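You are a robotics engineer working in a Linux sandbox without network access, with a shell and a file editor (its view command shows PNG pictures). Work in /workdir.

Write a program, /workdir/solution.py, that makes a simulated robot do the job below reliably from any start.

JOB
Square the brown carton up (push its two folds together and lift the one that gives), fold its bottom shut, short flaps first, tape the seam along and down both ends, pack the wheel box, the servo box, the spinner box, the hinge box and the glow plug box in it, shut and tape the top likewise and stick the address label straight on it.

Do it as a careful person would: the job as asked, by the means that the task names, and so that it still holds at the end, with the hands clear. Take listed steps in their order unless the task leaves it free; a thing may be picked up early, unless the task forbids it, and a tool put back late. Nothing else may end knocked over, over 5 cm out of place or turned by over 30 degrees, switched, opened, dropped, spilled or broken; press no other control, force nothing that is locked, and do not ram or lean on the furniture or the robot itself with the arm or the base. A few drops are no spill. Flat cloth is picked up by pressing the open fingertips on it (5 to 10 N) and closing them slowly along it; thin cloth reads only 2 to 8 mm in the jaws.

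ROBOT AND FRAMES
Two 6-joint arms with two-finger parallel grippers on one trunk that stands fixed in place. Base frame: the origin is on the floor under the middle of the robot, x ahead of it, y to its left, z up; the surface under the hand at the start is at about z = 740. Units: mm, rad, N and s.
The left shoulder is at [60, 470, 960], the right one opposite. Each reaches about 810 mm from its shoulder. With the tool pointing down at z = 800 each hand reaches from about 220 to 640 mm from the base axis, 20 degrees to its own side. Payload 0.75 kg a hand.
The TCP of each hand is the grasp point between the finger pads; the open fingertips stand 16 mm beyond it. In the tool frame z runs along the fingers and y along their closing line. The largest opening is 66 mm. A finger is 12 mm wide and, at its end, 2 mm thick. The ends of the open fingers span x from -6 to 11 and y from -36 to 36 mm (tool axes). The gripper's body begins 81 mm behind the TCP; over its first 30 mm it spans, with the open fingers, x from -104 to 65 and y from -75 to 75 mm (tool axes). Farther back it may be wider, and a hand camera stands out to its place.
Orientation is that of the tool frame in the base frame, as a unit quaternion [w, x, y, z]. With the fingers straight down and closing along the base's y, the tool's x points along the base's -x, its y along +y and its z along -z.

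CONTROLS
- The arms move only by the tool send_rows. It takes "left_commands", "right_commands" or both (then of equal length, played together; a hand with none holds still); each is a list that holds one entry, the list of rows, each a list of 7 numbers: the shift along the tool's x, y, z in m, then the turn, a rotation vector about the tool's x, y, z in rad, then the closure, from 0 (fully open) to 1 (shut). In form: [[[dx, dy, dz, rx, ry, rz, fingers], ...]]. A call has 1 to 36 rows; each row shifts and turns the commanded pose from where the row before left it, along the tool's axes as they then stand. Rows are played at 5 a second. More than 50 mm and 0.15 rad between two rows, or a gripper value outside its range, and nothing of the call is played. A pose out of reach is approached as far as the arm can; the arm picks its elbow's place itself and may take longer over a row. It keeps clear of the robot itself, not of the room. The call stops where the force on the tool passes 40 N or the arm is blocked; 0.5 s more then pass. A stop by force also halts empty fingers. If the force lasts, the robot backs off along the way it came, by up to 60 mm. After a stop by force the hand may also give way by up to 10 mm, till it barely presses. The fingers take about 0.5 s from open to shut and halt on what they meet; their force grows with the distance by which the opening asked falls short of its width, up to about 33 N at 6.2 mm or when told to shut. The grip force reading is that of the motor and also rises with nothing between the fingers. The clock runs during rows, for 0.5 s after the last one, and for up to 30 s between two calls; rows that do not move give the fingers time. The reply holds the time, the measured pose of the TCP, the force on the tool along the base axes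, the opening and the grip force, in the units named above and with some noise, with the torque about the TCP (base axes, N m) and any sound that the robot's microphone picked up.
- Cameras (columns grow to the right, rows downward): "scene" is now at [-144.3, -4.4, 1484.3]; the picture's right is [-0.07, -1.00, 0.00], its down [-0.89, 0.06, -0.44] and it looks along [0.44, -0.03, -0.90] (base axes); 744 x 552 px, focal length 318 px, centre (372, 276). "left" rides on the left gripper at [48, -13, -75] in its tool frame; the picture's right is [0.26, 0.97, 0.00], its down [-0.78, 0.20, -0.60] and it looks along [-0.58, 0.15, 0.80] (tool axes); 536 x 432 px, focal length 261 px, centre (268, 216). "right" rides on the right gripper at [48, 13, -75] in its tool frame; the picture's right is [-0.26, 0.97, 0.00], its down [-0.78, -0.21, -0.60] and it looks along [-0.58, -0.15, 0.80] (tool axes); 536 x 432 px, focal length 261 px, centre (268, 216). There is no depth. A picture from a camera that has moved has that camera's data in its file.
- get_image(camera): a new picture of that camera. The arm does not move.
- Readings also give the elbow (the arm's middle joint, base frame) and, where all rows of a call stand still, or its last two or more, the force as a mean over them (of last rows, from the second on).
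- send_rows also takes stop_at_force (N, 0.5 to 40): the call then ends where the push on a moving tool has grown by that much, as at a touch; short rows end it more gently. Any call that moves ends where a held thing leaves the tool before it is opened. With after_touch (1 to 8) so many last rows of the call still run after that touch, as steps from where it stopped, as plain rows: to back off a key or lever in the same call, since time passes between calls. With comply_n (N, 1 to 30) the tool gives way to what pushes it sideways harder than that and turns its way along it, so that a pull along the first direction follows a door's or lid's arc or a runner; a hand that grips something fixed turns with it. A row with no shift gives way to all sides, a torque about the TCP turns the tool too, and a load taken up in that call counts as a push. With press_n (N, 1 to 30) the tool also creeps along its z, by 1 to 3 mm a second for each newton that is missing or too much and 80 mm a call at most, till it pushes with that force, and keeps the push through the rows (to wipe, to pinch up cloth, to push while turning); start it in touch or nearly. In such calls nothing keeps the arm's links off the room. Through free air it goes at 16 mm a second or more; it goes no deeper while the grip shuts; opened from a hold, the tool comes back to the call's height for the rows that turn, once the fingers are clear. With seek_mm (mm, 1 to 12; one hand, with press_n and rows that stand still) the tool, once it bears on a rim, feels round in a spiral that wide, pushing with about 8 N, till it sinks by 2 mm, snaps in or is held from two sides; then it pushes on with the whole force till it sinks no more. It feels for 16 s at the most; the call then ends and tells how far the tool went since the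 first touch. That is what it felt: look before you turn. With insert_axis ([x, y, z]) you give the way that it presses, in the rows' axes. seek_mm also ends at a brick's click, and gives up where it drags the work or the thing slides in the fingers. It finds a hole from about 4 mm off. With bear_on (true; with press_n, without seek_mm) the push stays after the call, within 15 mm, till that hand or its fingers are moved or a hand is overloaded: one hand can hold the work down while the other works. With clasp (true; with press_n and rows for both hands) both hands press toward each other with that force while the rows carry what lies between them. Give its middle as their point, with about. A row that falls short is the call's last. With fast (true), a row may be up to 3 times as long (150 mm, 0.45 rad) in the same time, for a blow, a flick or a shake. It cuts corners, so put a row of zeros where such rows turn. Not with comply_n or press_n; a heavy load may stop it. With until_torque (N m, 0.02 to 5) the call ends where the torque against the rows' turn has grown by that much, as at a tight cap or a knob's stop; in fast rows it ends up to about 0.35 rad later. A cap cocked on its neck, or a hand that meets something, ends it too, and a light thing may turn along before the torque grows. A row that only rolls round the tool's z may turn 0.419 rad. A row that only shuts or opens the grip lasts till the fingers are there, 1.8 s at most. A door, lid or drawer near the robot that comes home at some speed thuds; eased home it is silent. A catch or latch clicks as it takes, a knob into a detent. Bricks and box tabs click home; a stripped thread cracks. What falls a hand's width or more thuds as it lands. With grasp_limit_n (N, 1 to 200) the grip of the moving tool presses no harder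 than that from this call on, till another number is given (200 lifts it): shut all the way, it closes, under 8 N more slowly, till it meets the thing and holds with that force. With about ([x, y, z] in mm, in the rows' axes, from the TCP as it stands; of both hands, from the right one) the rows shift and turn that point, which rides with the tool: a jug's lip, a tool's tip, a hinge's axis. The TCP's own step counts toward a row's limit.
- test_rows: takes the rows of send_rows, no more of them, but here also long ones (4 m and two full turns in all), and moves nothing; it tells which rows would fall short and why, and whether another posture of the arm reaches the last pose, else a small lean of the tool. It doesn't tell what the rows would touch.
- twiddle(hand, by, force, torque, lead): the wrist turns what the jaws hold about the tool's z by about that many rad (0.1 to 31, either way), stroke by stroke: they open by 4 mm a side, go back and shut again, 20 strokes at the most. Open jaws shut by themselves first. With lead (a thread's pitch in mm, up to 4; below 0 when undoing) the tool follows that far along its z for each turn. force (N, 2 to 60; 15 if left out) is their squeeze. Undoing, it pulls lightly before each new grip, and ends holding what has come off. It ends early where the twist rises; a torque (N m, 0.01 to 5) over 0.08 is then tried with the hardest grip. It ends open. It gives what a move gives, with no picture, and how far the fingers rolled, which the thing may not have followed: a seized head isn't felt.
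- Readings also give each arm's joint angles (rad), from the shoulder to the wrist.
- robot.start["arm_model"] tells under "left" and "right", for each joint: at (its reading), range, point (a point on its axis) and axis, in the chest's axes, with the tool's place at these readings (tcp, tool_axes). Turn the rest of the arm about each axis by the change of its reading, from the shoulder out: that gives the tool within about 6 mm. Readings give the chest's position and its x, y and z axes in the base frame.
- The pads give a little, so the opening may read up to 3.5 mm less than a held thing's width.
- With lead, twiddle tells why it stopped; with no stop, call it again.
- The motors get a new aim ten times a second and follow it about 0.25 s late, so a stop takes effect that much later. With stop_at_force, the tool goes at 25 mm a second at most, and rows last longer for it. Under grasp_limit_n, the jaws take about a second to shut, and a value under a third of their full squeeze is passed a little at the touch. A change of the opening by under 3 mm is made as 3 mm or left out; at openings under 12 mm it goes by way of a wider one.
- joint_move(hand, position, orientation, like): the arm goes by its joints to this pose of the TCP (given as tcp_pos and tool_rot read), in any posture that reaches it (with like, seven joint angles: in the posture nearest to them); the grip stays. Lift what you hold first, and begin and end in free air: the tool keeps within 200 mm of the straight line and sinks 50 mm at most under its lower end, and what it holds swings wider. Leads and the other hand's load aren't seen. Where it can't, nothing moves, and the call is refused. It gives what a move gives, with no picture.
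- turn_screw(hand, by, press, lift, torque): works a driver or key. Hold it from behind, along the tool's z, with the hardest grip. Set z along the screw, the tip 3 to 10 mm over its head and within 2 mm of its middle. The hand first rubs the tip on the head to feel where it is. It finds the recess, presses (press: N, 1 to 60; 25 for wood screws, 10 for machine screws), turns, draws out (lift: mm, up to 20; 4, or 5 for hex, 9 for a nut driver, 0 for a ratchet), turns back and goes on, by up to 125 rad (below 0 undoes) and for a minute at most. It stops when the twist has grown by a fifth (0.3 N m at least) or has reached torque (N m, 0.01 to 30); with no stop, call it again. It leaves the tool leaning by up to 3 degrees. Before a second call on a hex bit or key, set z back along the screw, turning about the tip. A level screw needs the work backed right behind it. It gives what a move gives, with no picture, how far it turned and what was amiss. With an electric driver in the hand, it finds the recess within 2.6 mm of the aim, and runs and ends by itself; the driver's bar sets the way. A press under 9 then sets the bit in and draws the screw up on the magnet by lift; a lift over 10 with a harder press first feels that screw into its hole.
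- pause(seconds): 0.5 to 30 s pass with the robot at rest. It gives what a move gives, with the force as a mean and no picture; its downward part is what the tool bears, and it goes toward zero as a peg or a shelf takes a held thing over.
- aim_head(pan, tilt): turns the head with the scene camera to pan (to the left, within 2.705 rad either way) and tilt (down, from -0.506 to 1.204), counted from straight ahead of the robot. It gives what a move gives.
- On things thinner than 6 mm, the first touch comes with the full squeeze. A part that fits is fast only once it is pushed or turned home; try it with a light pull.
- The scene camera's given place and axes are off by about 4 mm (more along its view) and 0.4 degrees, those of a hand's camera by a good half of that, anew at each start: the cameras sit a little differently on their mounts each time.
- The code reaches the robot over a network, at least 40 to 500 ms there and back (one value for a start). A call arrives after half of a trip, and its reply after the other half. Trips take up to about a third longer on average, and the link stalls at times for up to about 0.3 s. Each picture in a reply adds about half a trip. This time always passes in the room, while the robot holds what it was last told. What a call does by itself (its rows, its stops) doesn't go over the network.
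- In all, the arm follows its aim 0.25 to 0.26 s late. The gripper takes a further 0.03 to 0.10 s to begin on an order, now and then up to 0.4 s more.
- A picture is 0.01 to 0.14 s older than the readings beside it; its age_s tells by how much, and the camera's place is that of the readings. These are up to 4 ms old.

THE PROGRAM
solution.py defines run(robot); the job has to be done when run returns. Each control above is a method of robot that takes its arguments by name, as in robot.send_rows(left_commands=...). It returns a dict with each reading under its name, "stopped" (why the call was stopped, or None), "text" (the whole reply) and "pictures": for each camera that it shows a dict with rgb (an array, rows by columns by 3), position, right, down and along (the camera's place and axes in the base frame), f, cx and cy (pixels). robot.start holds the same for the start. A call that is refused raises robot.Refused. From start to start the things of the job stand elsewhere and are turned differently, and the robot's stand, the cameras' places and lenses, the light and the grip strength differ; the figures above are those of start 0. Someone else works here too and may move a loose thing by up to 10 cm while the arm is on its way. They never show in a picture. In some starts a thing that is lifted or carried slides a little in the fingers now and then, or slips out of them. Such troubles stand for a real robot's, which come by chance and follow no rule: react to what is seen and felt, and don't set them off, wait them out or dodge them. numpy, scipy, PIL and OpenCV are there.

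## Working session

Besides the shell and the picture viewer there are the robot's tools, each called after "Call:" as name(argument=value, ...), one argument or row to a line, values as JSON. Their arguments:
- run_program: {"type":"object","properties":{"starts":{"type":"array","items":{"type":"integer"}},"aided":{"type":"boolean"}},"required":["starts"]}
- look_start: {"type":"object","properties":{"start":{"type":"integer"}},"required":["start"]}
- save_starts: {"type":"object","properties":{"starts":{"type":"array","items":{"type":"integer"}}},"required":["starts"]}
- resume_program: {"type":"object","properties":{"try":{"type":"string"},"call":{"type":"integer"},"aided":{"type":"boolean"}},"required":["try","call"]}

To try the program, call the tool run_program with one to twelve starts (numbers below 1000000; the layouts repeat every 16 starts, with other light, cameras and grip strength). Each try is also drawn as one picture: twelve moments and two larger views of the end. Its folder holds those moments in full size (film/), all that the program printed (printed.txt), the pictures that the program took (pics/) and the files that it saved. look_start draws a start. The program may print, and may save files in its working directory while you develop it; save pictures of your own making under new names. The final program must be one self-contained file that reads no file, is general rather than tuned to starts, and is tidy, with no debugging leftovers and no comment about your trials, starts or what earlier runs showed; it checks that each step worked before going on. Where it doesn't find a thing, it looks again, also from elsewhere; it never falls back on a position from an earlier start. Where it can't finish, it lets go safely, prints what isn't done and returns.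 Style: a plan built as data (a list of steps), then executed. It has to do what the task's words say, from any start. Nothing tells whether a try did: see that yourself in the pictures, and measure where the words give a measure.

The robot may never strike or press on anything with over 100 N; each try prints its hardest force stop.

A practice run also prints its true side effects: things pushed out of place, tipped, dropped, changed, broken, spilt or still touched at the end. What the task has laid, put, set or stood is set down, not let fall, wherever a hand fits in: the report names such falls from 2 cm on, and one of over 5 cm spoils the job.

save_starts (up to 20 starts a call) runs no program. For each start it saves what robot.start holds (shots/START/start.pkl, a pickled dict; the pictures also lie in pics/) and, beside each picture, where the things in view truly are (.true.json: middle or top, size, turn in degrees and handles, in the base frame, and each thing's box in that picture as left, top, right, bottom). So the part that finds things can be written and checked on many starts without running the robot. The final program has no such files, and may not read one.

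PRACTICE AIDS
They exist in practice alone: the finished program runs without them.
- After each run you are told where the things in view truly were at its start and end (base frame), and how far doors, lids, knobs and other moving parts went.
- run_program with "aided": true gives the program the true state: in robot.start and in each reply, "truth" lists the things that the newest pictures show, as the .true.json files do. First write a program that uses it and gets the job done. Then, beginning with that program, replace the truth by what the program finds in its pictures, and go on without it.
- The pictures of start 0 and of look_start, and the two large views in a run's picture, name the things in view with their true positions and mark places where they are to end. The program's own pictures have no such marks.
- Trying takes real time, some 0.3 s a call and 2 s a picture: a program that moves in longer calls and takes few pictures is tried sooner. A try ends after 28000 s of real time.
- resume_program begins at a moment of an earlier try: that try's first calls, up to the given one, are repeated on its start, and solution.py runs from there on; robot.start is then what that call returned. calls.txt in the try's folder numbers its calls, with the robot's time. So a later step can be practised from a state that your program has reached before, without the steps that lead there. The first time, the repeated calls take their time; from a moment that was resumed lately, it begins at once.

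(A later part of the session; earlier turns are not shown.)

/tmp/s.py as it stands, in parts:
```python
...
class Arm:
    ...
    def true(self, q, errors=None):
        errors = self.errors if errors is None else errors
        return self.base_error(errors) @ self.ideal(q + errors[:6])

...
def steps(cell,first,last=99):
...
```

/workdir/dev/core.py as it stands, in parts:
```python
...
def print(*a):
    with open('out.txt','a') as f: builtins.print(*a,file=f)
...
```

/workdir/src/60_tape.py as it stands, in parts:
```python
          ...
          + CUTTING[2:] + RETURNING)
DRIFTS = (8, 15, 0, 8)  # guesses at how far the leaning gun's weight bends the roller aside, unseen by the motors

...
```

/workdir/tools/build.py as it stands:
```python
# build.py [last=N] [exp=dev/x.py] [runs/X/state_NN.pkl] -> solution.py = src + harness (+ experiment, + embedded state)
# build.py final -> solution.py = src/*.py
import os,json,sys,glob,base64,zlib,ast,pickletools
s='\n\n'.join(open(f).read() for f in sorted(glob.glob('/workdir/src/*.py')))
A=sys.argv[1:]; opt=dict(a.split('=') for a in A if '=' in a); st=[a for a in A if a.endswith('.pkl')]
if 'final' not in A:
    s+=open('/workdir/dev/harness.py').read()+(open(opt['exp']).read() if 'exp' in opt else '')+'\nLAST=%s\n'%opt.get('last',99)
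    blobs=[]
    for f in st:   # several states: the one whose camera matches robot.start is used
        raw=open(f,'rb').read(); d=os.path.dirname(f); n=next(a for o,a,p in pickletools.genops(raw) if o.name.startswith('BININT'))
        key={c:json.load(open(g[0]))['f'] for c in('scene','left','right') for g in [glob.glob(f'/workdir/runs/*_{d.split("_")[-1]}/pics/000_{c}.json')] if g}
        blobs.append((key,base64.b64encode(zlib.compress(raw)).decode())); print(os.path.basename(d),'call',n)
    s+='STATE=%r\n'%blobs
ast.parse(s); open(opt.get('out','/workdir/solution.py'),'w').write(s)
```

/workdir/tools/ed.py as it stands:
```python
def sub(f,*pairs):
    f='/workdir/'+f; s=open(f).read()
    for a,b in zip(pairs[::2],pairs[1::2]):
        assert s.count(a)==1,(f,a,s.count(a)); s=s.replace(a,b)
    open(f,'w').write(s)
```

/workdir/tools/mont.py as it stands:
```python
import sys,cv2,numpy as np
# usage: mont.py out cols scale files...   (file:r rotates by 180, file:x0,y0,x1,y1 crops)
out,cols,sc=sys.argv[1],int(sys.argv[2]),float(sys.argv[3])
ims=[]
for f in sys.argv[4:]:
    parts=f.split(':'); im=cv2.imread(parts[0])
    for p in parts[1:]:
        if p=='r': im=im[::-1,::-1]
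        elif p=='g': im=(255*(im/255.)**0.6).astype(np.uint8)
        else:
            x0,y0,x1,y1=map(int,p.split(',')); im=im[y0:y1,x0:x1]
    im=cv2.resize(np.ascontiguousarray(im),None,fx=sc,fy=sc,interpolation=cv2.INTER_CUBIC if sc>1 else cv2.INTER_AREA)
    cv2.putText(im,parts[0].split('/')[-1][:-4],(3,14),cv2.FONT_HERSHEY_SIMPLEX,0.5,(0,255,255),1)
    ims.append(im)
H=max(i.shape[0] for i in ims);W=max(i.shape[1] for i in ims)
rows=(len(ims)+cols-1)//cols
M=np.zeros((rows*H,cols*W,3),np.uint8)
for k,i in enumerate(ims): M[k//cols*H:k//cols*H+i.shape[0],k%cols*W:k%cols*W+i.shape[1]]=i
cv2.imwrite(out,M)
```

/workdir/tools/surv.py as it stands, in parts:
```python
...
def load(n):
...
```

View /workdir/runs/117_start144/film.png

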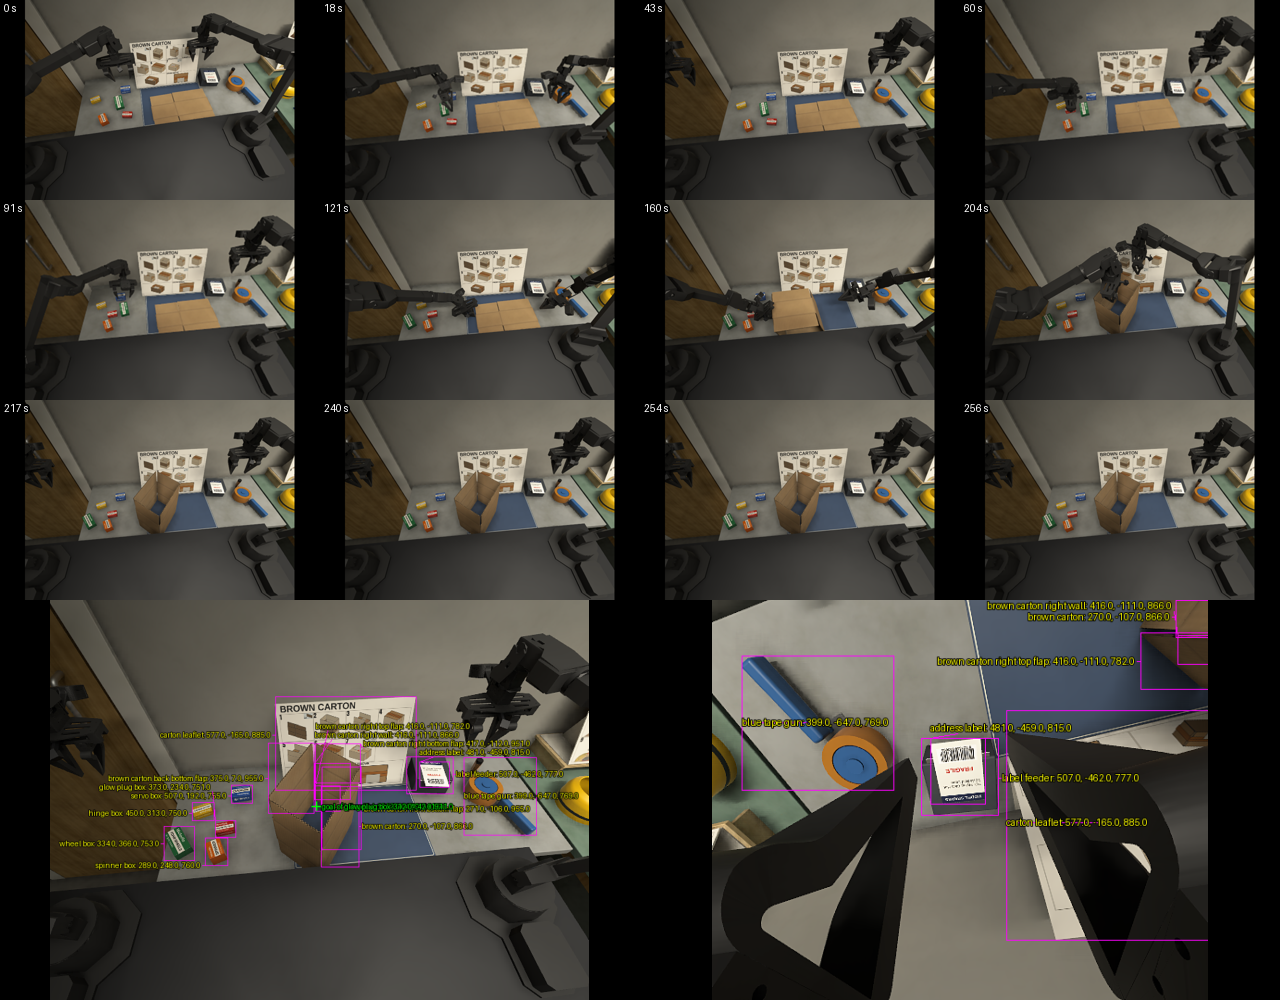

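```bash
cd /workdir; L=1 W=120 tools/brief 117 144 3 4 | grep -v TROUBLE| head -24; d=runs/117_start144; ls $d/v*s.png | head -30 | tr '\n' ' '; grep -h "carton lying" runs/117_*/out.txt runs/112_*/out.txt | grep -v "corner 2 " | awk '{print $(NF-7),$(NF-6),$(NF-5), $NF}' | tr '\n' ';'
```

```text
== 3 square the carton up (call 74, 110s, cpu 21)
 look v029s 76 
 look v030s 86 
 carton lying [303 -47] az 4 corner 110 [-0 -0 0 2] sup 0.83
== 4 stand it bottom up (call 86, 160s, cpu 28)
 look v031s 89 
 look v032s 95 
 look v033s 97 
 look v034r 99 
 look v035s 101 
 look v036s 103 
 look v037s 104 
 look v038r 106 
 look v039s 107 
 look v040s 109 
 look v041r 113 
 carton bottom up [289 -30] az 147 corner 110 [-3 0 0 0] sup 0.78
 CHECK FAILED stand it bottom up
 look v042s 117 
 look v043s 119 
 look v044s 120 
 look v045s 121 
 look v046s 122 
 look v047s 124 
runs/117_start144/v001s.png runs/117_start144/v018s.png runs/117_start144/v019s.png runs/117_start144/v020s.png runs/117_start144/v021s.png runs/117_start144/v028s.png runs/117_start144/v029s.png runs/117_start144/v030s.png runs/117_start144/v031s.png runs/117_start144/v032s.png runs/117_start144/v033s.png runs/117_start144/v035s.png runs/117_start144/v036s.png runs/117_start144/v037s.png runs/117_start144/v039s.png runs/117_start144/v040s.png runs/117_start144/v042s.png runs/117_start144/v043s.png runs/117_start144/v044s.png runs/117_start144/v045s.png runs/117_start144/v046s.png runs/117_start144/v047s.png runs/117_start144/v048s.png runs/117_start144/v049s.png runs/117_start144/v050s.png runs/117_start144/v051s.png corner 110 [-0. 0.83;corner 85 [-0. 0.90;corner 87 [-0. 0.82;corner 86 [0. 0.84;corner 88 [-0. 0.86;corner 89 [-1. 0.82;corner 93 [-1. 0.82;corner 84 [0. 0.88;corner 83 [-1. 0.81;corner 85 [-1. 0.90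;corner 88 [-0. 0.83;corner 86 [0. 0.82;corner 105 [-0. 0.76;corner 81 [-0. 0.93;corner 88 [-0. 0.84;corner 92 [1. 0.83;corner 82 [0. 0.86;corner 93 [-2. 0.84;corner 83 [-1. 0.83;corner 83 [-1. 0.85;corner 82 [-0. 0.87;corner 85 [-2. 0.84;corner 82 [-0. 0.86;corner 87 [-0. 0.85;corner 85 [1. 0.82;
```

```bash
cd /workdir; d=runs/117_start144; python3 tools/mont.py /tmp/m.png 2 2 $d/v030s.png:170,130,490,370 $d/v031s.png:170,130,490,370 $d/v032s.png:170,130,490,370 $d/v033s.png:170,130,490,370; M=1 W=170 tools/brief 117 144 3 3 | head -12; grep -l "corner 105" runs/112_*/out.txt
```

```text
== 3 square the carton up (call 74, 110s, cpu 21)
 way push_on_the_folds l {facing: -1, skew: 0, offset: 0} cost 6.5 slack 0.43 q5 0.37 q3 1.51 {}
 way push_on_the_folds r {facing: 1, skew: 0, offset: 0} cost 5.4 slack 0.54 q5 0.79 q3 2.41 {own stand: 9}
 m 75 121s l[300 -18 816] e[0.2 -0.1 1.6] 0.6 F[-4 6 2] w0.0 g19 r[306 -429 814] e[2.6 -1.2 0] 0.8 F[2 -1 2] w0.0 g26
 m 77 124s l[300 -18 748] e[0.2 -0.6 5.1] 0.6 F[-4 9 9] w0.0 g20 r[306 -429 748] e[2.4 -1.6 2.8] 0.6 F[-12 -5 24] w0.0 g25
 m 78 125s l[300 -18 760] e[-2.3 2 -1.9] 0.6 F[-1 2 2] w0.0 g19 r[306 -429 767] e[2.4 -1.8 0.6] 0.7 F[-4 1 4] w0.0 g25
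 m 79 127s l[300 -22 754] e[-0.1 1 1.5] 0.6 F[-3 6 4] w0.0 g20 r[306 -425 759] e[3.7 -1.7 -0] 0.8 F[-5 1 3] w0.0 g25
 m 80 128s l[300 -34 754] e[1.3 5.6 -1] 0.6 F[-5 14 8] w0.0 g19 r[306 -413 759] e[5.4 -6.7 -0.3] 1.4 F[6 -10 0] w0.0 g24
 m 81 129s l[300 -39 754] e[2.7 9 -0.7] 0.7 F[-9 25 12] w0.0 g19 r[306 -408 759] e[8.1 -11.5 -1] 2.3 F[5 -18 0] w0.0 g25
 m 82 133s l[300 -33 762] e[0.7 8.1 -8.8] 1.1 F[5 -3 -6] w0.0 g19 r[305 -370 858] e[4.2 -4.6 0.8] 1.3 F[0 -5 -2] w0.0 g25
 m 83 139s l[300 -39 921] e[12.4 13.9 -9.7] 2.4 F[0 20 -3] w0.0 g20 r[300 -223 900] e[4.9 -7.7 -3] 1.7 F[1 -18 2] w0.0 g25
 m 85 160s l[297 75 812] e[3.2 0.8 3.7] 0.9 F[6 -7 -5] w0.0 g20 r[302 -273 927] e[-0.2 -0.5 -1.2] 0.6 F[0 1 -5] w0.0 g25
runs/112_start128/out.txt
```

View /tmp/m.png

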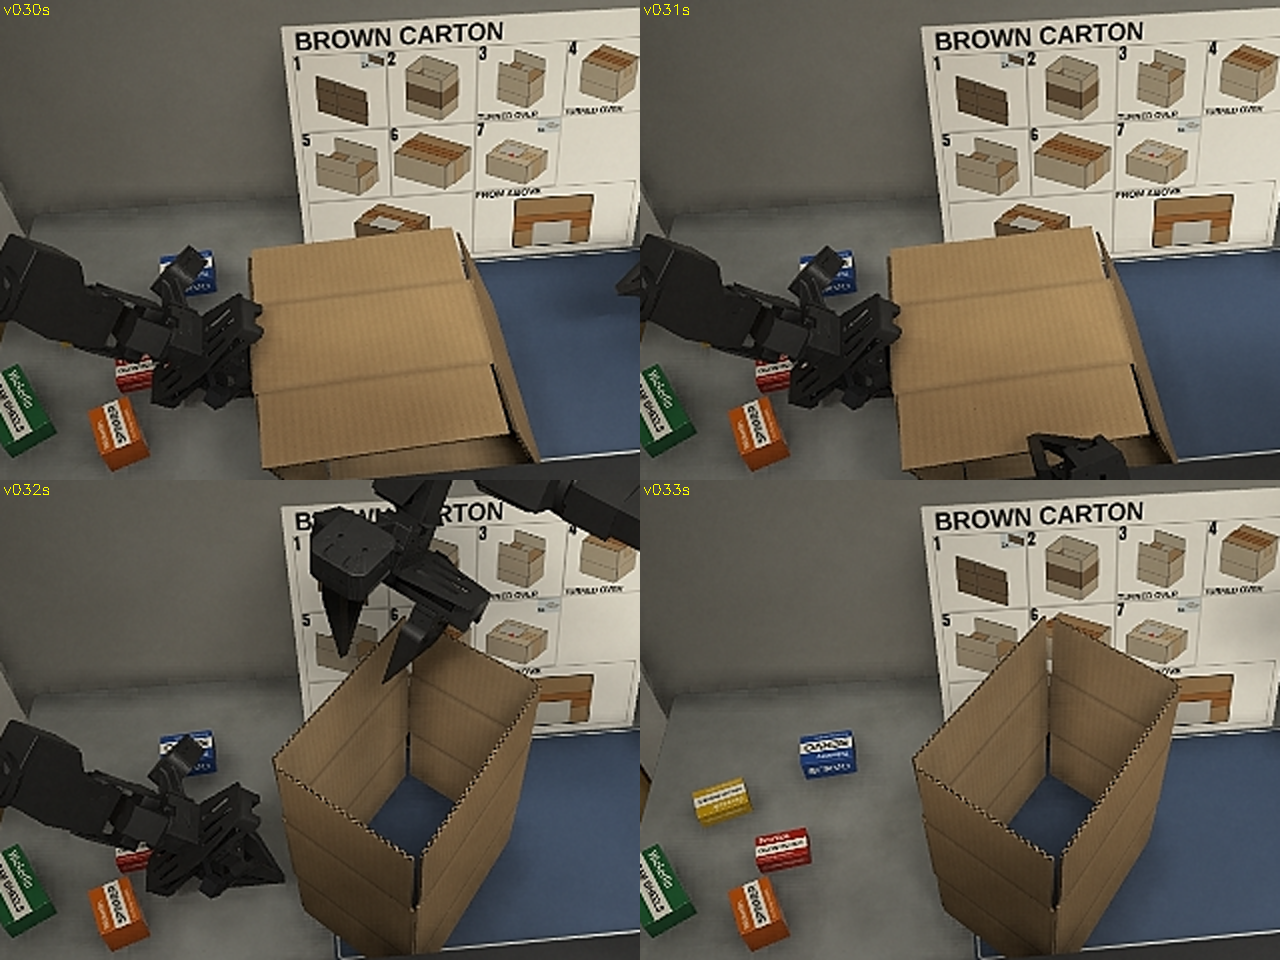

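```bash
cd /workdir; M=1 L=1 W=190 tools/brief 117 154 7 10 | grep -v "^ way" | cut -c1-150 | head -75
```

```text
== 7 take the tape gun for the bottom (call 136, 290s, cpu 26)
 look v040s 137 
 m 138 295s r[476 -602 897] e[0.8 -1.2 1.2] 0.4 F[1 -1 2] w50.3 g0
 look v041r 139 
 m 140 297s r[517 -595 832] e[0.3 -1.3 0.1] 0.3 F[-5 3 2] w50.3 g0
 m 141 298s r[517 -595 832] e[0.4 0.4 -1.7] 0.4 F[1 -1 1] w50.3 g0
 m 142 300s r[517 -595 832] e[0.5 0.7 -1.5] 0.3 F[-1 1 -4] w50.3 g0
 m 143 302s r[522 -586 772] e[1.2 0.2 -1.1] 0.4 F[-6 1 4] w50.3 g0
 m 144 303s r[522 -586 772] e[2.4 -0.1 -0.7] 0.5 F[-5 1 4] w23.8 g20
 m 146 315s r[589 -190 1141] e[1.2 1.6 -13.2] 1.9 F[-11 -2 -8] w21.8 g20
 look v042s 147 
 gun (array([0.9, -1.6, -15.6]), array([0 , 2.7, -0]))
== 8 tape the bottom (call 147, 315s, cpu 27)
 m 148 318s l[423 -96 1094] e[-0.2 -1.1 1.6] 0.4 F[6 -7 -1] w65.9 g0
 m 150 322s l[377 -46 994] e[-0.8 -0.9 -2.6] 0.3 F[3 -5 -2] w65.9 g0
 look v043s 151 
 m 152 324s l[377 -46 994] e[-1.3 -0.5 -2.3] 0.5 F[3 -9 -1] w65.9 g0
 m 153 325s l[377 -46 994] e[-1 0.5 -1] 0.6 F[2 -7 -2] w65.9 g0
 m 154 328s l[377 -46 908] e[3.6 -3.2 22] 2.3 F[-1 0 11] w65.9 g0
 m 155 329s r[587 -196 1143] e[1.8 0.7 -12.1] 1.6 F[-12 -4 -9] w21.8 g20
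 m 156 330s r[587 -196 1074] e[2.3 -0.1 -14.9] 2.2 F[6 1 -2] w21.8 g21
 m 157 332s r[587 -196 1074] e[0.9 2 -16.3] 1.6 F[12 4 -2] w21.8 g20
 m 158 333s r[587 -196 1074] e[-0.9 0.5 -2.6] 0.6 F[1 1 -8] w21.8 g20
 m 159 334s r[565 -181 1065] e[0.1 0.8 -1.2] 0.3 F[9 2 -4] w21.8 g20
 m 160 336s r[547 -169 1065] e[4.1 -6.7 -1.4] 1.7 F[12 2 -2] w21.8 g21
 m 161 337s r[544 -166 1065] e[4.1 -7.6 -0.7] 2.0 F[13 2 -4] w21.8 g20
 m 162 338s r[541 -164 1065] e[4.9 -7.8 -0.4] 2.0 F[12 1 -3] w22.2 g20
 m 163 339s r[537 -162 1065] e[4.7 -7.9 0.3] 2.2 F[13 1 -3] w22.6 g20
 TEXT 164 [heard: rip, rip, rip]
 m 164 346s r[457 -103 1107] e[-1.2 -1.7 15.1] 2.2 F[7 5 4] w21.8 g21
 m 165 348s l[377 -26 968] e[-1.1 -0.2 1.7] 0.4 F[4 -9 -2] w65.9 g0
 m 166 350s l[448 -29 1040] e[-1.6 2.2 0.9] 0.3 F[1 -1 -2] w0.0 g15
 m 168 354s l[434 -9 980] e[-2.2 1.2 -1] 0.2 F[-8 6 -1] w0.0 g14
 m 169 356s l[434 -9 914] e[2.4 -2.7 14.8] 1.7 F[2 0 12] w0.0 g14
 TEXT 170 [heard: rip, rip, rip, rip]
 m 171 367s r[180 94 1030] e[-0.1 -2.3 -2.5] 2.5 F[2 -11 -4] w21.8 g20
 m 172 372s r[179 101 973] e[1.2 -1.6 -9.4] 2.2 F[-2 12 -8] w21.8 g20
 m 173 373s r[185 96 973] e[-3 -0.7 -7.2] 2.2 F[-4 12 -8] w21.8 g21
 m 174 374s r[188 94 973] e[-6.2 0.4 -6.7] 2.2 F[-6 13 -8] w21.8 g20
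 TEXT 175 [heard: rip]
 m 175 375s r[192 92 973] e[-9 1.6 -5.2] 2.4 F[-5 14 -6] w21.8 g20
 TEXT 176 [heard: rip]
 m 176 383s r[248 46 1088] e[-2.9 -1.3 -1.5] 1.2 F[1 4 -7] w22.2 g20
 m 177 384s l[434 -9 980] e[0.5 -0.2 -5.4] 0.5 F[0 0 -4] w0.0 g14
 m 178 387s l[330 420 1080] e[-1 1.1 3.4] 0.8 F[6 -2 3] w0.0 g15
 TEXT 179 [heard: snap]
 m 179 392s r[587 -196 1189] e[-1 0.7 4.7] 0.6 F[-11 -3 -12] w21.8 g20
 m 180 393s r[587 -196 1143] e[0.8 0.6 -2.3] 0.4 F[14 4 0] w21.8 g20
 look v044s 181 
 carton bottom up [431 -83] az 146 corner 85 [86 94 95 98] sup 0.84
 look v045s 182 
 tape [0 214 219 215 214 209 211 215 215 216 217 212 198 195 199]
== 9 put the tape gun back after the bottom (call 182, 393s, cpu 28)
 look v046s 183 
 gun (array([1.5, -3 , -0.7]), array([0 , 0.6, -0]))
 m 184 396s r[590 -197 1144] e[-1 0.2 3.5] 0.5 F[-10 -2 -10] w21.8 g20
 m 186 408s r[523 -586 778] e[2.3 -3.4 7.9] 1.5 F[2 1 1] w21.8 g20
 m 187 410s r[523 -586 778] e[2.4 -3.5 7.8] 1.3 F[2 1 2] w41.7 g0
 m 188 411s r[518 -595 838] e[3.3 -3.4 8.3] 1.4 F[5 -1 -4] w41.7 g0
 m 189 417s r[330 -420 1080] e[-2.4 3.2 7.2] 2.3 F[0 -1 -3] w41.7 g0
 look v047s 190 
== 10 make sure of the bottom tapes hidden end (call 190, 417s, cpu 28)
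 m 191 422s r[565 -215 944] e[1.1 2.3 10.7] 1.6 F[-14 -5 -3] w65.9 g0
 look v048r 192 
 tape [96 100 97 89]
 CHECK FAILED make sure of the bottom tapes hidden end
 look v049s 193 
 m 194 427s r[330 -420 1080] e[-1.5 3.2 7.6] 2.6 F[6 1 3] w65.9 g0
 look v050s 195 
 m 196 434s r[477 -606 897] e[1.8 0.2 11.8] 1.7 F[1 -2 3] w49.9 g0
 look v051r 197 
 m 198 436s r[519 -600 832] e[3.9 -1.4 10.1] 1.4 F[-5 2 2] w49.9 g0
 m 199 437s r[519 -600 832] e[4.1 -1.2 2] 1.1 F[-3 1 2] w49.9 g0
 m 200 438s r[519 -600 832] e[-0.4 -0.4 -0.4] 0.6 F[5 -2 -3] w49.9 g0
 m 201 440s r[524 -591 772] e[0.7 -0.3 -0.1] 0.4 F[-5 2 3] w49.9 g0
```

```bash
cd /workdir; M=1 L=1 W=190 tools/brief 117 154 10 10 | grep -v "^ way" | cut -c1-120 | grep -v " l\[" | awk 'NR>14' | grep -A12 "r\[5[4-6][0-9] -1[6-9][0-9] 106[0-9]\|tape \[" | grep "106[0-9]\]\|TEXT\|tape \|gun\|look v...r" | head -70; d=runs/117_start154; ls $d/v0[4-9]*r.png | tr '\n' ' '
```

```text
 m 215 473s r[569 -182 1065] e[0.6 0.9 -3.1] 0.1 F[10 3 -3] w21.8 g20
 m 216 474s r[551 -169 1065] e[5.3 -4.8 -1.7] 1.3 F[13 1 -2] w21.8 g20
 m 217 476s r[548 -167 1065] e[5.7 -5.2 -1.1] 1.6 F[13 1 -3] w21.8 g20
 m 218 476s r[544 -165 1065] e[5.7 -5.8 -0.5] 2.0 F[13 1 -3] w21.8 g20
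 m 219 478s r[541 -163 1065] e[6.2 -6.8 -0.4] 2.2 F[13 0 -3] w22.2 g20
 m 220 479s r[538 -161 1065] e[6.4 -6.9 -0.1] 2.3 F[12 0 -3] w22.6 g20
 TEXT 221 [heard: rip, rip, rip]
 TEXT 227 [heard: rip, rip, rip, rip, rip]
 TEXT 231 [heard: rip]
 TEXT 232 [heard: rip]
 TEXT 237 [heard: snap]
 tape [95 94 100 98]
 look v058r 252 
 m 270 616s r[568 -179 1064] e[-0.3 -0.2 4.4] 0.4 F[12 4 -2] w21.8 g20
 m 271 618s r[550 -166 1064] e[4.3 -6.9 3] 1.8 F[13 3 -3] w21.8 g20
 m 272 619s r[546 -164 1064] e[4 -8 2.9] 1.9 F[14 2 -2] w21.8 g20
 m 273 620s r[543 -162 1064] e[5.1 -8.6 2.9] 2.3 F[14 2 -2] w22.2 g20
 m 274 621s r[540 -160 1064] e[5.1 -9 3.4] 2.3 F[14 2 -2] w22.2 g20
 m 275 622s r[536 -158 1064] e[5.3 -9.7 4.1] 2.4 F[13 2 -2] w22.6 g21
 TEXT 276 [heard: rip, rip, rip]
 TEXT 282 [heard: rip, rip, rip, rip]
 TEXT 286 [heard: rip]
 TEXT 287 [heard: rip]
 TEXT 288 [heard: snap]
 tape [90 104 96 98]
 look v065r 307 
 m 324 759s r[566 -180 1063] e[-1.3 -2.1 0.3] 0.6 F[6 3 -5] w21.8 g20
 m 325 761s r[548 -168 1063] e[5.3 -7.4 2.3] 2.1 F[12 0 -3] w21.8 g20
 m 326 762s r[545 -166 1063] e[6.1 -8.8 1.9] 2.0 F[13 2 -2] w21.8 g20
 m 327 763s r[541 -164 1063] e[6 -8.1 2.9] 2.2 F[12 1 -3] w22.2 g20
 m 328 764s r[538 -161 1063] e[7 -9.4 1.9] 2.3 F[13 2 -4] w22.2 g20
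 m 329 765s r[535 -159 1063] e[6.4 -9.3 2.5] 2.4 F[13 2 -4] w22.6 g19
 TEXT 330 [heard: rip, rip, rip]
 TEXT 336 [heard: rip, rip, rip, rip]
 TEXT 340 [heard: rip]
 TEXT 341 [heard: rip]
 tape [104 96 92 100]
runs/117_start154/v041r.png runs/117_start154/v048r.png runs/117_start154/v051r.png runs/117_start154/v055r.png runs/117_start154/v058r.png runs/117_start154/v062r.png runs/117_start154/v065r.png runs/117_start154/v069r.png 
```

```bash
cd /workdir; d=runs/117_start154; python3 tools/mont.py /tmp/m.png 2 1.1 $d/v048r.png $d/v069r.png $d/v042s.png:260,100,620,400 ; for s in 145 147 148 149 150 151 152 153 146 159; do echo "# $s"; M=1 W=140 tools/brief 117 $s 8 8 | grep -v " l\[" | grep -B4 -A1 -m1 "heard: rip" | grep -v "^--" | cut -c1-100 | tail -4; done
```

```text
# 145
 m 115 246s r[502 -176 1063] e[6 -5 -5.4] 2.0 F[12 2 -3] w22.0 g30
 m 116 247s r[499 -174 1063] e[6.5 -6 -5.2] 2.2 F[12 2 -4] w22.0 g30
 TEXT 117 [heard: rip]
 m 117 248s r[496 -171 1063] e[6.5 -6.7 -5.2] 2.5 F[12 1 -3] w22.1 g30
# 147
 m 122 272s r[505 -175 1066] e[4.3 -4.7 2.2] 1.9 F[12 2 -2] w21.8 g33
 m 123 272s r[502 -173 1066] e[5.1 -5.5 2.3] 2.2 F[12 1 -3] w21.8 g33
 TEXT 124 [heard: rip]
 m 124 273s r[499 -171 1066] e[5.8 -6.4 2.9] 2.5 F[13 1 -3] w21.8 g33
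# 148
 m 150 315s r[513 -179 1062] e[3.7 1 -0.5] 0.3 F[6 1 -5] w21.8 g33
 m 151 316s r[496 -166 1062] e[8 -8.1 -1.6] 2.0 F[11 0 -4] w21.8 g33
 TEXT 152 [heard: rip]
 m 152 317s r[492 -164 1062] e[8.7 -8.9 -2.7] 2.5 F[12 1 -3] w21.8 g33
# 149
 m 126 302s r[505 -173 1062] e[5.1 -7.2 -5.4] 1.5 F[12 0 -4] w21.9 g26
 m 127 303s r[501 -171 1062] e[5.4 -7.6 -5.1] 2.0 F[12 0 -4] w21.9 g26
 TEXT 128 [heard: rip]
 m 128 304s r[498 -169 1062] e[6 -8.3 -4.4] 2.1 F[12 0 -3] w22.0 g26
# 150
 m 151 308s r[503 -168 1063] e[5.9 -7.3 0.1] 2.0 F[12 1 -4] w21.8 g33
 m 152 308s r[499 -165 1063] e[6.7 -8.5 0.1] 2.4 F[13 2 -3] w21.8 g33
 TEXT 153 [heard: rip]
 m 153 309s r[496 -163 1063] e[7 -9 0.3] 2.9 F[12 1 -4] w21.8 g33
# 151
 m 105 230s r[498 -171 1065] e[4 -4.7 0.3] 2.0 F[13 1 -2] w22.1 g20
 m 106 230s r[495 -169 1065] e[4.2 -4.6 0.8] 2.2 F[13 1 -2] w22.4 g20
 TEXT 107 [heard: rip]
 m 107 231s r[491 -167 1065] e[3.8 -4.6 -0.2] 2.4 F[12 1 -3] w22.8 g21
# 152
 m 133 316s r[493 -182 1062] e[4.6 -4.1 0.4] 2.5 F[11 0 -3] w21.8 g33
 m 134 316s r[490 -179 1062] e[5.6 -4.8 0.5] 2.9 F[11 0 -4] w21.8 g34
 TEXT 135 [heard: rip]
 m 135 318s r[487 -177 1062] e[6.1 -5.5 0.7] 3.2 F[12 -1 -3] w21.8 g33
# 153
 m 116 239s r[497 -173 1063] e[3.9 -6.8 -0.2] 1.8 F[11 1 -3] w22.1 g27
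 m 117 240s r[494 -171 1063] e[4.9 -7.4 -0.2] 2.1 F[12 1 -2] w22.1 g26
 TEXT 118 [heard: rip]
 m 118 241s r[491 -168 1063] e[4.6 -8.5 0.5] 2.3 F[12 0 -2] w22.1 g26
# 146
 m 119 243s r[506 -171 1065] e[4.6 -5.8 -4.7] 2.2 F[11 2 -3] w21.7 g33
 m 120 244s r[503 -169 1065] e[5 -7.2 -4.1] 2.5 F[13 1 -3] w21.7 g33
 TEXT 121 [heard: rip]
 m 121 245s r[499 -166 1065] e[5.8 -8.1 -3.9] 2.8 F[12 0 -3] w21.7 g33
# 159
 m 120 279s r[514 -189 1064] e[0.3 0.6 -0.7] 0.3 F[6 2 -6] w21.7 g27
 m 121 280s r[496 -176 1064] e[4.5 -6.8 -2.1] 1.9 F[12 1 -3] w22.0 g27
 TEXT 122 [heard: rip]
 m 122 281s r[493 -173 1064] e[5.2 -7.5 -2.4] 2.2 F[12 1 -2] w22.0 g28
```

View /tmp/m.png

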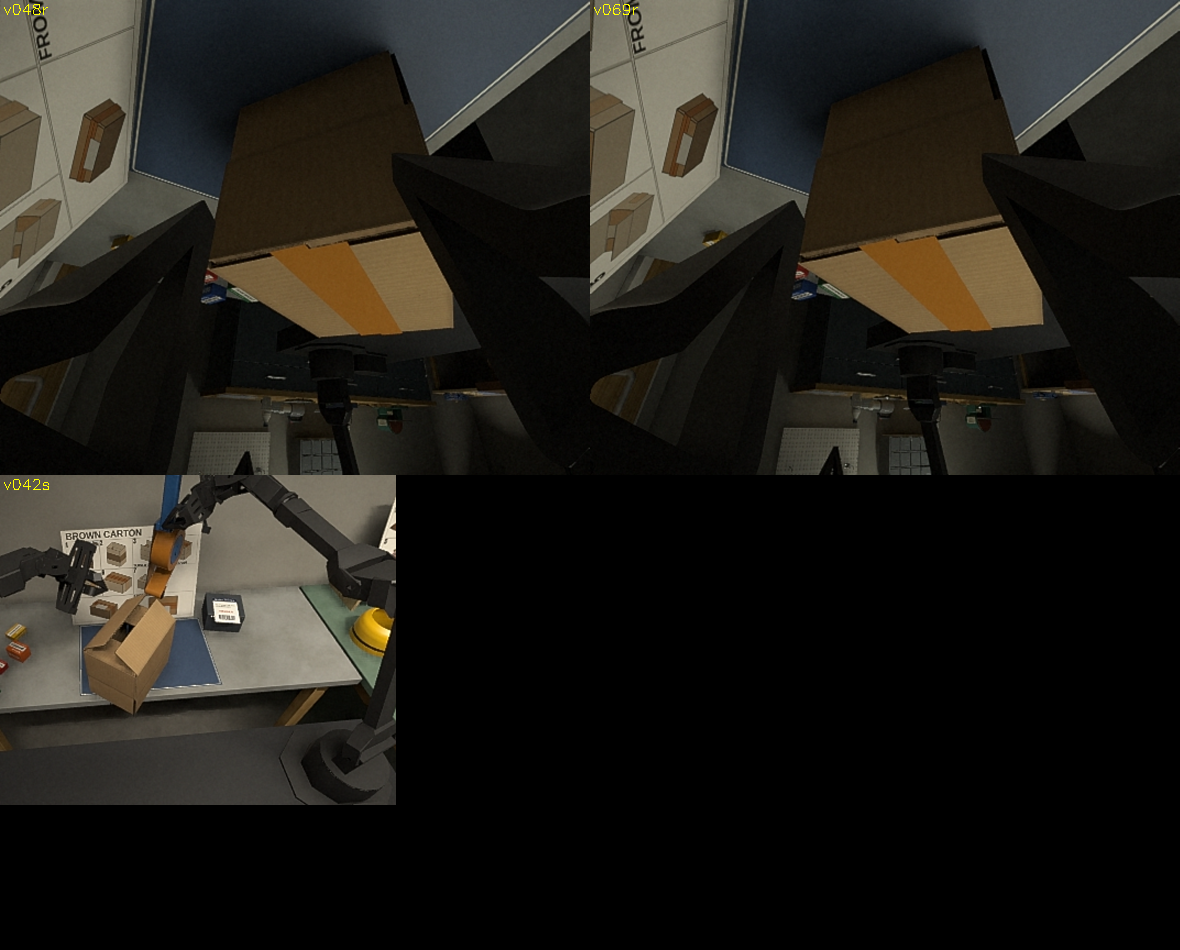

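```bash
cd /workdir; M=1 W=170 tools/brief 117 154 7 7 | grep way;  M=1 W=170 tools/brief 117 151 7 7 | grep way; sed -i 's/if .rip. in cell.heard or right.width > girth + 0.7:/if '"'"'rip'"'"' in cell.heard or right.width > girth + PRIED:/' src/60_tape.py; python3 - <<'EOF'
exec(open('/workdir/tools/ed.py').read())
sub('src/60_tape.py', "DRIFTS = (8", "PRIED = 0.7  # by how much the gun may force the fingers apart\nDRIFTS = (8")
EOF
cat > dev/x26.py <<'EOF'
PRIED=3.5
TRIES=1
def experiment(cell,number):
    steps(cell,number,11)
EOF
python3 tools/build.py exp=dev/x26.py runs/117_start154/state_07.pkl
```

```text
 way work_with_the_gun r {tilt: 37, roll: 9, swivel: 10} cost 14.7 slack 0.25 q5 0.33 q3 0.80 {}
 way work_with_the_gun r {tilt: 44, roll: 5, swivel: 30} cost 16.3 slack 0.32 q5 0.34 q3 0.89 {}
117_start154 call 136
```

Call:
resume_program(
  try="117_start154",
  call=136,
  aided=false,
)

```text
start 154: the program ran to its end; ended at 421 s after 55 calls; force stops 0; side effects: none; picture: runs/118_start154/film.png
truly, at the start (base frame, mm): brown carton middle [516.0, -38.0, 742.0], turned -87.0 degrees; wheel box middle [396.0, 140.0, 753.0], turned 118.0 degrees; brown carton inside top [472.0, -41.0, 818.0], turned -87.0 degrees; servo box middle [444.0, 253.0, 755.0], turned -134.0 degrees; spinner box middle [536.0, 239.0, 760.0], turned 52.0 degrees; hinge box middle [637.0, 283.0, 750.0], turned 144.0 degrees; glow plug box middle [529.0, 126.0, 751.0], turned 36.0 degrees; address label middle [607.0, -408.0, 815.0], turned -101.0 degrees; brown carton back bottom flap middle [436.0, -193.0, 751.0], turned to 0.0 degrees (shut 90.0, open 0.0); brown carton front bottom flap middle [427.0, -44.0, 742.0], turned to 0.0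 degrees (shut 90.0, open 0.0); brown carton back wall middle [525.0, -188.0, 751.0], turned to 178.0 degrees (shut 90.0, open 0.0); brown carton left bottom flap middle [429.0, -8.0, 748.0], turned to 0.0 degrees (shut 90.0, open 0.0); brown carton left wall middle [514.0, -3.0, 748.0], turned to 2.0 degrees (shut 90.0, open 0.0); brown carton back top flap middle [614.0, -183.0, 751.0], turned to 0.0 degrees (shut 90.0, open 0.0); brown carton front top flap middle [605.0, -33.0, 742.0], turned to 0.0 degrees (shut 90.0, open 0.0); brown carton left top flap middle [599.0, 2.0, 748.0], turned to 0.0 degrees (shut 90.0, open 0.0)
truly, at the end (base frame, mm): brown carton middle [384.0, -139.0, 866.0], turned -36.0 degrees; wheel box middle [386.0, 350.0, 753.0], turned 143.0 degrees; brown carton inside top [429.0, -77.0, 911.0], turned -36.0 degrees; servo box middle [453.0, 419.0, 755.0], turned -113.0 degrees; spinner box middle [542.0, 262.0, 760.0], turned 56.0 degrees; hinge box middle [637.0, 283.0, 750.0], turned 144.0 degrees; glow plug box middle [499.0, 325.0, 751.0], turned 56.0 degrees; address label middle [607.0, -408.0, 815.0], turned -101.0 degrees; brown carton right wall middle [520.0, -142.0, 866.0], turned to 89.4 degrees (shut 90.0, open 0.0); brown carton right bottom flap middle [489.0, -120.0, 911.0], turned to 92.8 degrees (shut 90.0, open 0.0); brown carton front bottom flap middle [406.0, -108.0, 917.0], turned to 90.4 degrees (shut 90.0, open 0.0); brown carton right top flap middle [520.0, -142.0, 782.0], turned to -0.0 degrees (shut 90.0, open 0.0); brown carton back bottom flap middle [452.0, -46.0, 917.0], turned to 90.5 degrees (shut 90.0, open 0.0); carton leaflet middle [730.0, -115.0, 885.0], turned -89.0 degrees; brown carton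 back wall middle [474.0, -15.0, 866.0], turned to 90.6 degrees (shut 90.0, open 0.0); brown carton front top flap middle [385.0, -138.0, 778.0], turned to 1.5 degrees (shut 90.0, open 0.0)
truly, parts that move: brown carton back bottom flap turns from 90 (shut) to 0 (open) degrees: 0 at the start, -2.1 to 90.5 on the way, 90.5 at the end; brown carton front bottom flap turns from 90 (shut) to 0 (open) degrees: 0 at the start, -0.3 to 90.5 on the way, 90.4 at the end; brown carton back wall turns from 90 (shut) to 0 (open) degrees: 178 at the start, 45 to 178 on the way, 90.6 at the end; brown carton left bottom flap turns from 90 (shut) to 0 (open) degrees: 0 at the start, 0 to 154.9 on the way, 92.7 at the end; brown carton left wall turns from 90 (shut) to 0 (open) degrees: 2 at the start, 2 to 135 on the way, 89.4 at the end; brown carton back top flap turns from 90 (shut) to 0 (open) degrees: 0 at the start, -0.1 to 10.1 on the way, 1.8 at the end; brown carton front top flap turns from 90 (shut) to 0 (open) degrees: 0 at the start, -1.9 to 2 on the way, 1.5 at the end; brown carton left top flap turns from 90 (shut) to 0 (open) degrees: 0 at the start, 0 to 0 on the way, 0 at the end
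```

```bash
cd /workdir; M=1 L=1 W=120 tools/brief 118 154 8 10 | grep -v "^ way" | grep -v " l\[" | head -48
```

```text
== 8 tape the bottom (call 145, 312s, cpu 1)
 look v043s 149 
 m 153 326s r[586 -196 1142] e[2.5 1.2 -11.2] 1.1 F[-11 -2 -10] w21.8 g20
 m 154 328s r[586 -196 1073] e[3.7 -0.6 -17] 1.9 F[10 4 -2] w21.8 g20
 m 155 329s r[586 -196 1073] e[-0.1 -1 -0.5] 0.2 F[10 3 -3] w21.8 g21
 m 156 331s r[565 -181 1064] e[-2.1 0.4 2.3] 0.5 F[11 4 -3] w21.8 g20
 m 157 332s r[547 -169 1064] e[2.5 -7.1 2.1] 1.9 F[13 2 -3] w21.8 g20
 m 158 334s r[544 -166 1064] e[3.5 -8.1 2.4] 2.3 F[12 1 -4] w21.8 g20
 m 159 334s r[540 -164 1064] e[4 -8.8 2.8] 2.5 F[13 1 -3] w22.2 g20
 m 160 336s r[537 -162 1064] e[4.1 -8.8 2.2] 2.4 F[13 2 -2] w22.6 g20
 m 161 336s r[534 -160 1064] e[4 -9.1 3] 2.5 F[13 2 -3] w22.6 g20
 m 162 338s r[530 -157 1064] e[4.5 -10.1 2.8] 2.4 F[12 2 -2] w23.0 g20
 TEXT 163 [heard: rip]
 m 163 339s r[527 -155 1064] e[4.9 -10.6 3.5] 2.7 F[13 2 -3] w23.4 g20
 TEXT 164 [heard: rip, rip, rip]
 m 164 346s r[456 -104 1107] e[-2 -3.2 15.4] 2.0 F[7 4 4] w21.8 g20
 TEXT 170 [heard: rip, rip, rip, rip]
 m 171 366s r[180 94 1029] e[-0.8 -2.1 2] 2.6 F[2 -10 -5] w21.8 g19
 m 172 371s r[178 99 969] e[1.3 -1 -4] 2.2 F[-2 11 -7] w21.8 g20
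 m 173 372s r[184 95 969] e[-3.1 0.4 -1.9] 2.2 F[-3 12 -8] w21.8 g20
 TEXT 174 [heard: rip]
 m 174 373s r[188 93 969] e[-6.2 1.6 -2] 2.1 F[-6 15 -7] w21.8 g20
 TEXT 175 [heard: rip]
 m 175 381s r[247 45 1085] e[-1.9 -1.5 -0.1] 1.2 F[0 2 -6] w22.2 g20
 TEXT 178 [heard: snap]
 m 178 390s r[586 -196 1188] e[-3.7 -0.9 5.7] 0.8 F[-12 -4 -12] w21.8 g20
 m 179 392s r[586 -196 1142] e[0.1 -0.3 -0.8] 0.2 F[14 5 0] w21.8 g20
 look v044s 180 
 carton bottom up [430 -82] az 146 corner 87 [86 94 93 98] sup 0.85
 look v045s 181 
 tape [0 217 218 216 216 213 213 213 215 214 216 208 201 202 201]
== 9 put the tape gun back after the bottom (call 181, 392s, cpu 2)
 look v046s 182 
 gun (array([1.5, -2.7, 0.5]), array([0 , 0.4, 0]))
 m 183 395s r[590 -196 1144] e[-2.1 0.4 5.6] 0.8 F[-11 -3 -10] w21.8 g20
 m 185 407s r[524 -587 777] e[3.2 -2.7 11.2] 1.4 F[1 0 2] w21.8 g19
 m 186 408s r[524 -587 777] e[3.3 -2.9 11.1] 1.2 F[1 0 3] w41.0 g0
 m 187 410s r[518 -596 837] e[4.7 -2.2 10.6] 1.7 F[7 -2 -2] w41.0 g0
 m 188 416s r[330 -420 1080] e[-1.7 1.3 7.1] 2.5 F[1 -1 -3] w41.0 g0
 look v047s 189 
== 10 make sure of the bottom tapes hidden end (call 189, 416s, cpu 3)
 m 190 420s r[562 -216 944] e[0.4 3 13] 1.4 F[-11 -4 -1] w65.9 g0
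 look v048r 191 
 tape [148 154 149 152]
END 191 420s
```

```bash
cd /workdir; grep -h -o '"name": "carton leaflet"[^}]*' shots/*/pics/000_scene.true.json 2>/dev/null | head -3; for s in 145 147 148 149 150 151 152 153; do for k in 9 23; do M=1 W=140 tools/brief 117 $s $k $k | grep " m " | grep -B1 -m1 " g0\| g1$" | head -1; done; done; M=1 W=150 tools/brief 117 148 7 7; python3 - <<'EOF'
import glob,json
for f in sorted(glob.glob('/workdir/runs/*_start1[03][68]/pics/000_scene.true.json'))[:4]:
    for t in json.load(open(f)):
        if isinstance(t,dict) and 'leaflet' in t.get('name',''): print(f[14:27],t.get('centre'),t.get('yaw'))
EOF
```

```text
"name": "carton leaflet", "centre": [577.0, -165.0, 885.0], "size": [420.0, 136.0, 290.0], "yaw": -90.0, "tilt": 0, "foot_top_z": [740.0, 1030.0], "box": [326, 64, 505, 189]
"name": "carton leaflet", "centre": [627.0, -65.0, 885.0], "size": [420.0, 136.0, 290.0], "yaw": -90.0, "tilt": 0, "foot_top_z": [740.0, 1030.0], "box": [283, 143, 449, 254]
"name": "carton leaflet", "centre": [627.0, -65.0, 885.0], "size": [420.0, 136.0, 290.0], "yaw": -90.0, "tilt": 0, "foot_top_z": [740.0, 1030.0], "box": [361, 206, 518, 313]
 m 138 309s r[429 -569 765] e[1 -0.8 0.3] 0.7 F[1 1 1] w21.8 g30
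 m 316 694s r[428 -570 767] e[1.6 -3.6 1.1] 1.1 F[3 -1 0] w21.8 g30
 m 146 339s r[457 -488 773] e[4.6 -3.4 6.3] 1.4 F[2 -1 2] w21.8 g33
 m 304 723s r[463 -496 777] e[0.1 -6.2 3.7] 1.1 F[1 0 2] w21.8 g33
 m 174 379s r[526 -616 774] e[4.6 -2.7 3.4] 1.1 F[1 0 0] w21.8 g33
 m 357 786s r[523 -612 769] e[0.1 -1.6 -3.1] 0.8 F[2 0 1] w21.8 g33
 m 149 370s r[404 -634 777] e[-1.4 -2.6 1.2] 0.6 F[2 0 0] w21.7 g26
 m 315 786s r[402 -635 775] e[2.8 -3.6 2.1] 1.4 F[2 0 1] w21.7 g26
 m 178 378s r[503 -666 777] e[2.1 -1.5 3.1] 0.7 F[1 -1 0] w21.8 g33
 m 353 754s r[501 -663 772] e[2.7 -1.2 -0.6] 0.6 F[2 0 0] w21.8 g33
 m 130 294s r[407 -497 773] e[1.6 0.9 4.1] 0.9 F[2 -1 1] w21.8 g22
 m 291 652s r[405 -495 775] e[-1 -2.8 -0.9] 1.4 F[3 0 2] w21.8 g19
 m 156 381s r[462 -525 776] e[5 -0.7 5.4] 1.8 F[2 0 0] w21.8 g33
 m 320 782s r[459 -521 783] e[3.3 0.6 4] 0.7 F[2 0 0] w21.8 g33
 m 139 301s r[427 -533 765] e[2.3 -1.9 4.8] 1.1 F[2 0 1] w21.8 g27
 m 301 662s r[425 -533 764] e[-0.9 -1.8 2] 1.4 F[2 0 1] w21.8 g27
== 7 take the tape gun for the bottom (call 113, 252s, cpu 38)
 way work_with_the_gun r {tilt: 37, roll: 5, swivel: 10} cost 13.2 slack 0.27 q5 0.41 q3 1.04 {}
 m 115 260s r[475 -634 894] e[0.8 1.3 -5.9] 0.2 F[0 -1 3] w49.8 g0
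 m 117 262s r[519 -617 829] e[-0.5 -0.3 -7.2] 0.5 F[-6 2 2] w49.8 g0
 m 118 263s r[519 -617 829] e[-1.3 1.6 -9.1] 1.2 F[1 -1 -4] w49.8 g0
 m 119 264s r[519 -617 829] e[1.9 -0.1 1.7] 0.4 F[5 -3 -3] w49.8 g0
 m 120 265s r[523 -611 769] e[3.4 -0.9 3.1] 0.5 F[-5 2 2] w49.8 g0
 m 121 267s r[523 -611 769] e[4.2 -1.4 3] 1.2 F[-6 2 4] w22.1 g33
 TEXT 122 [stopped in row 9 (right hand): the held thing left the tool; the commanded pose is now the measured one]
 TROUBLE a move was cut short: stopped in row 9 (right hand): the held thing left the tool; the commanded pose is now the measured one
 m 122 270s r[540 -191 1141] e[-10.4 -436.8 -275.4] 142.7 F[1 -1 0] w0.0 g26
 m 125 273s l[425 -16 1037] e[-0.2 0.9 -0.7] 0.3 F[-1 2 -2] w20.1 g0 r[530 -628 865] e[-0.7 -0.2 0.3] 0.2 F[-3 0 0] w20.1 g0
 m 126 275s l[408 18 1140] e[1.7 0.2 -3.2] 0.6 F[-6 8 -5] w20.1 g0
 m 127 277s r[522 -632 1020] e[0.1 0.1 -0.9] 0.2 F[0 1 -5] w20.1 g0
 CHECK FAILED take the tape gun for the bottom
 way work_with_the_gun r {tilt: 37, roll: 0, swivel: 10} cost 12.0 slack 0.32 q5 0.40 q3 1.11 {}
 m 129 280s r[457 -660 892] e[-1.6 0.5 -0.4] 0.2 F[6 -4 -2] w50.2 g0
 m 131 282s r[498 -637 827] e[-3.7 1 0.8] 0.1 F[-5 3 3] w50.2 g0
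 m 132 283s r[498 -637 827] e[1.3 0.1 -1] 0.2 F[-5 3 2] w50.2 g0
 m 133 284s r[498 -637 827] e[3.1 -0 1.1] 0.3 F[-1 2 -3] w50.2 g0
 m 134 285s r[503 -636 767] e[3.8 -0 -2.2] 0.3 F[-5 2 4] w50.2 g0
 m 135 287s r[503 -636 767] e[4.6 -0.5 -2.1] 0.2 F[-5 2 5] w21.8 g33
 m 137 298s r[540 -191 1141] e[3.4 -0.9 -10.6] 1.7 F[-10 -2 -9] w21.8 g33
 gun (array([-1.5, 2.3, 2.8]), array([-0 , -2.6, 0]))
```

```bash
cd /workdir; for f in runs/0[6-9]*/out.txt runs/1*/out.txt; do awk -v f=$f '/^==/{h=$2" "$3" "$4" "$5} /TROUBLE.*(left the tool|slipped)/{print substr(f,6,13), h, ":", substr($0,11,75)}' $f; done | sed 's/a move was cut short: //'; python3 - <<'EOF'
import glob,pickle,numpy as np
for d in sorted(glob.glob('/workdir/runs/112_*'))+sorted(glob.glob('/workdir/runs/104_*')):
    last=None
    for f in sorted(glob.glob(d+'/v*s.pkl')):
        try: p=pickle.load(open(f,'rb'))
        except Exception as e: continue
        t=p['truth'].get('carton leaflet')
        if t:
            c=(tuple(t['centre'][:2]),t['yaw'])
            if last and c!=last: print(d[-12:],f[-9:],p['step'],last,'->',c)
            last=c
EOF
```

```text
064_start1/ou 2 make room for : stopped in row 8 (left hand): the held thing left the
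064_start1/ou 22 put the tape : stopped in row 34 (right hand): the held thing left t
070_start27/o 2 make room for : stopped in row 3 (left hand): the held thing left the
070_start27/o 8 tape the bottom : stopped in row 16 (right hand): the held thing left t
074_start32/o 2 make room for : stopped in row 3 (left hand): the held thing left the
074_start38/o 16 pack the hinge : stopped in row 7 (left hand): the held thing left the
088_start49/o 7 take the tape : stopped in row 10 (right hand): the held thing left t
093_start68/o 22 tape the top : stopped in row 7 (left hand): the held thing left the
096_start84/o 7 take the tape : stopped in row 6 (right hand): the held thing left th
096_start95/o 21 take the tape : stopped in row 18 (right hand): the held thing left t
102_start84/o variant 50 19 30 : stopped in row 6 (right hand): the held thing left th
104_start102/ 7 take the tape : stopped in row 10 (right hand): the held thing left t
112_start136/ 9 put the tape : stopped in row 24 (right hand): the held thing left t
112_start140/ 7 take the tape : stopped in row 10 (right hand): the held thing left t
115_start140/ 7 take the tape : stopped in row 1 (right hand): the held thing left th
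117_start148/ 7 take the tape : stopped in row 9 (right hand): the held thing left th
112_start128 v085s.pkl tape the top ((577.0, -165.0), -90.0) -> ((580.0, -165.0), -89.0)
/104_start96 v082s.pkl tape the top ((577.0, -165.0), -90.0) -> ((580.0, -165.0), -89.0)
```

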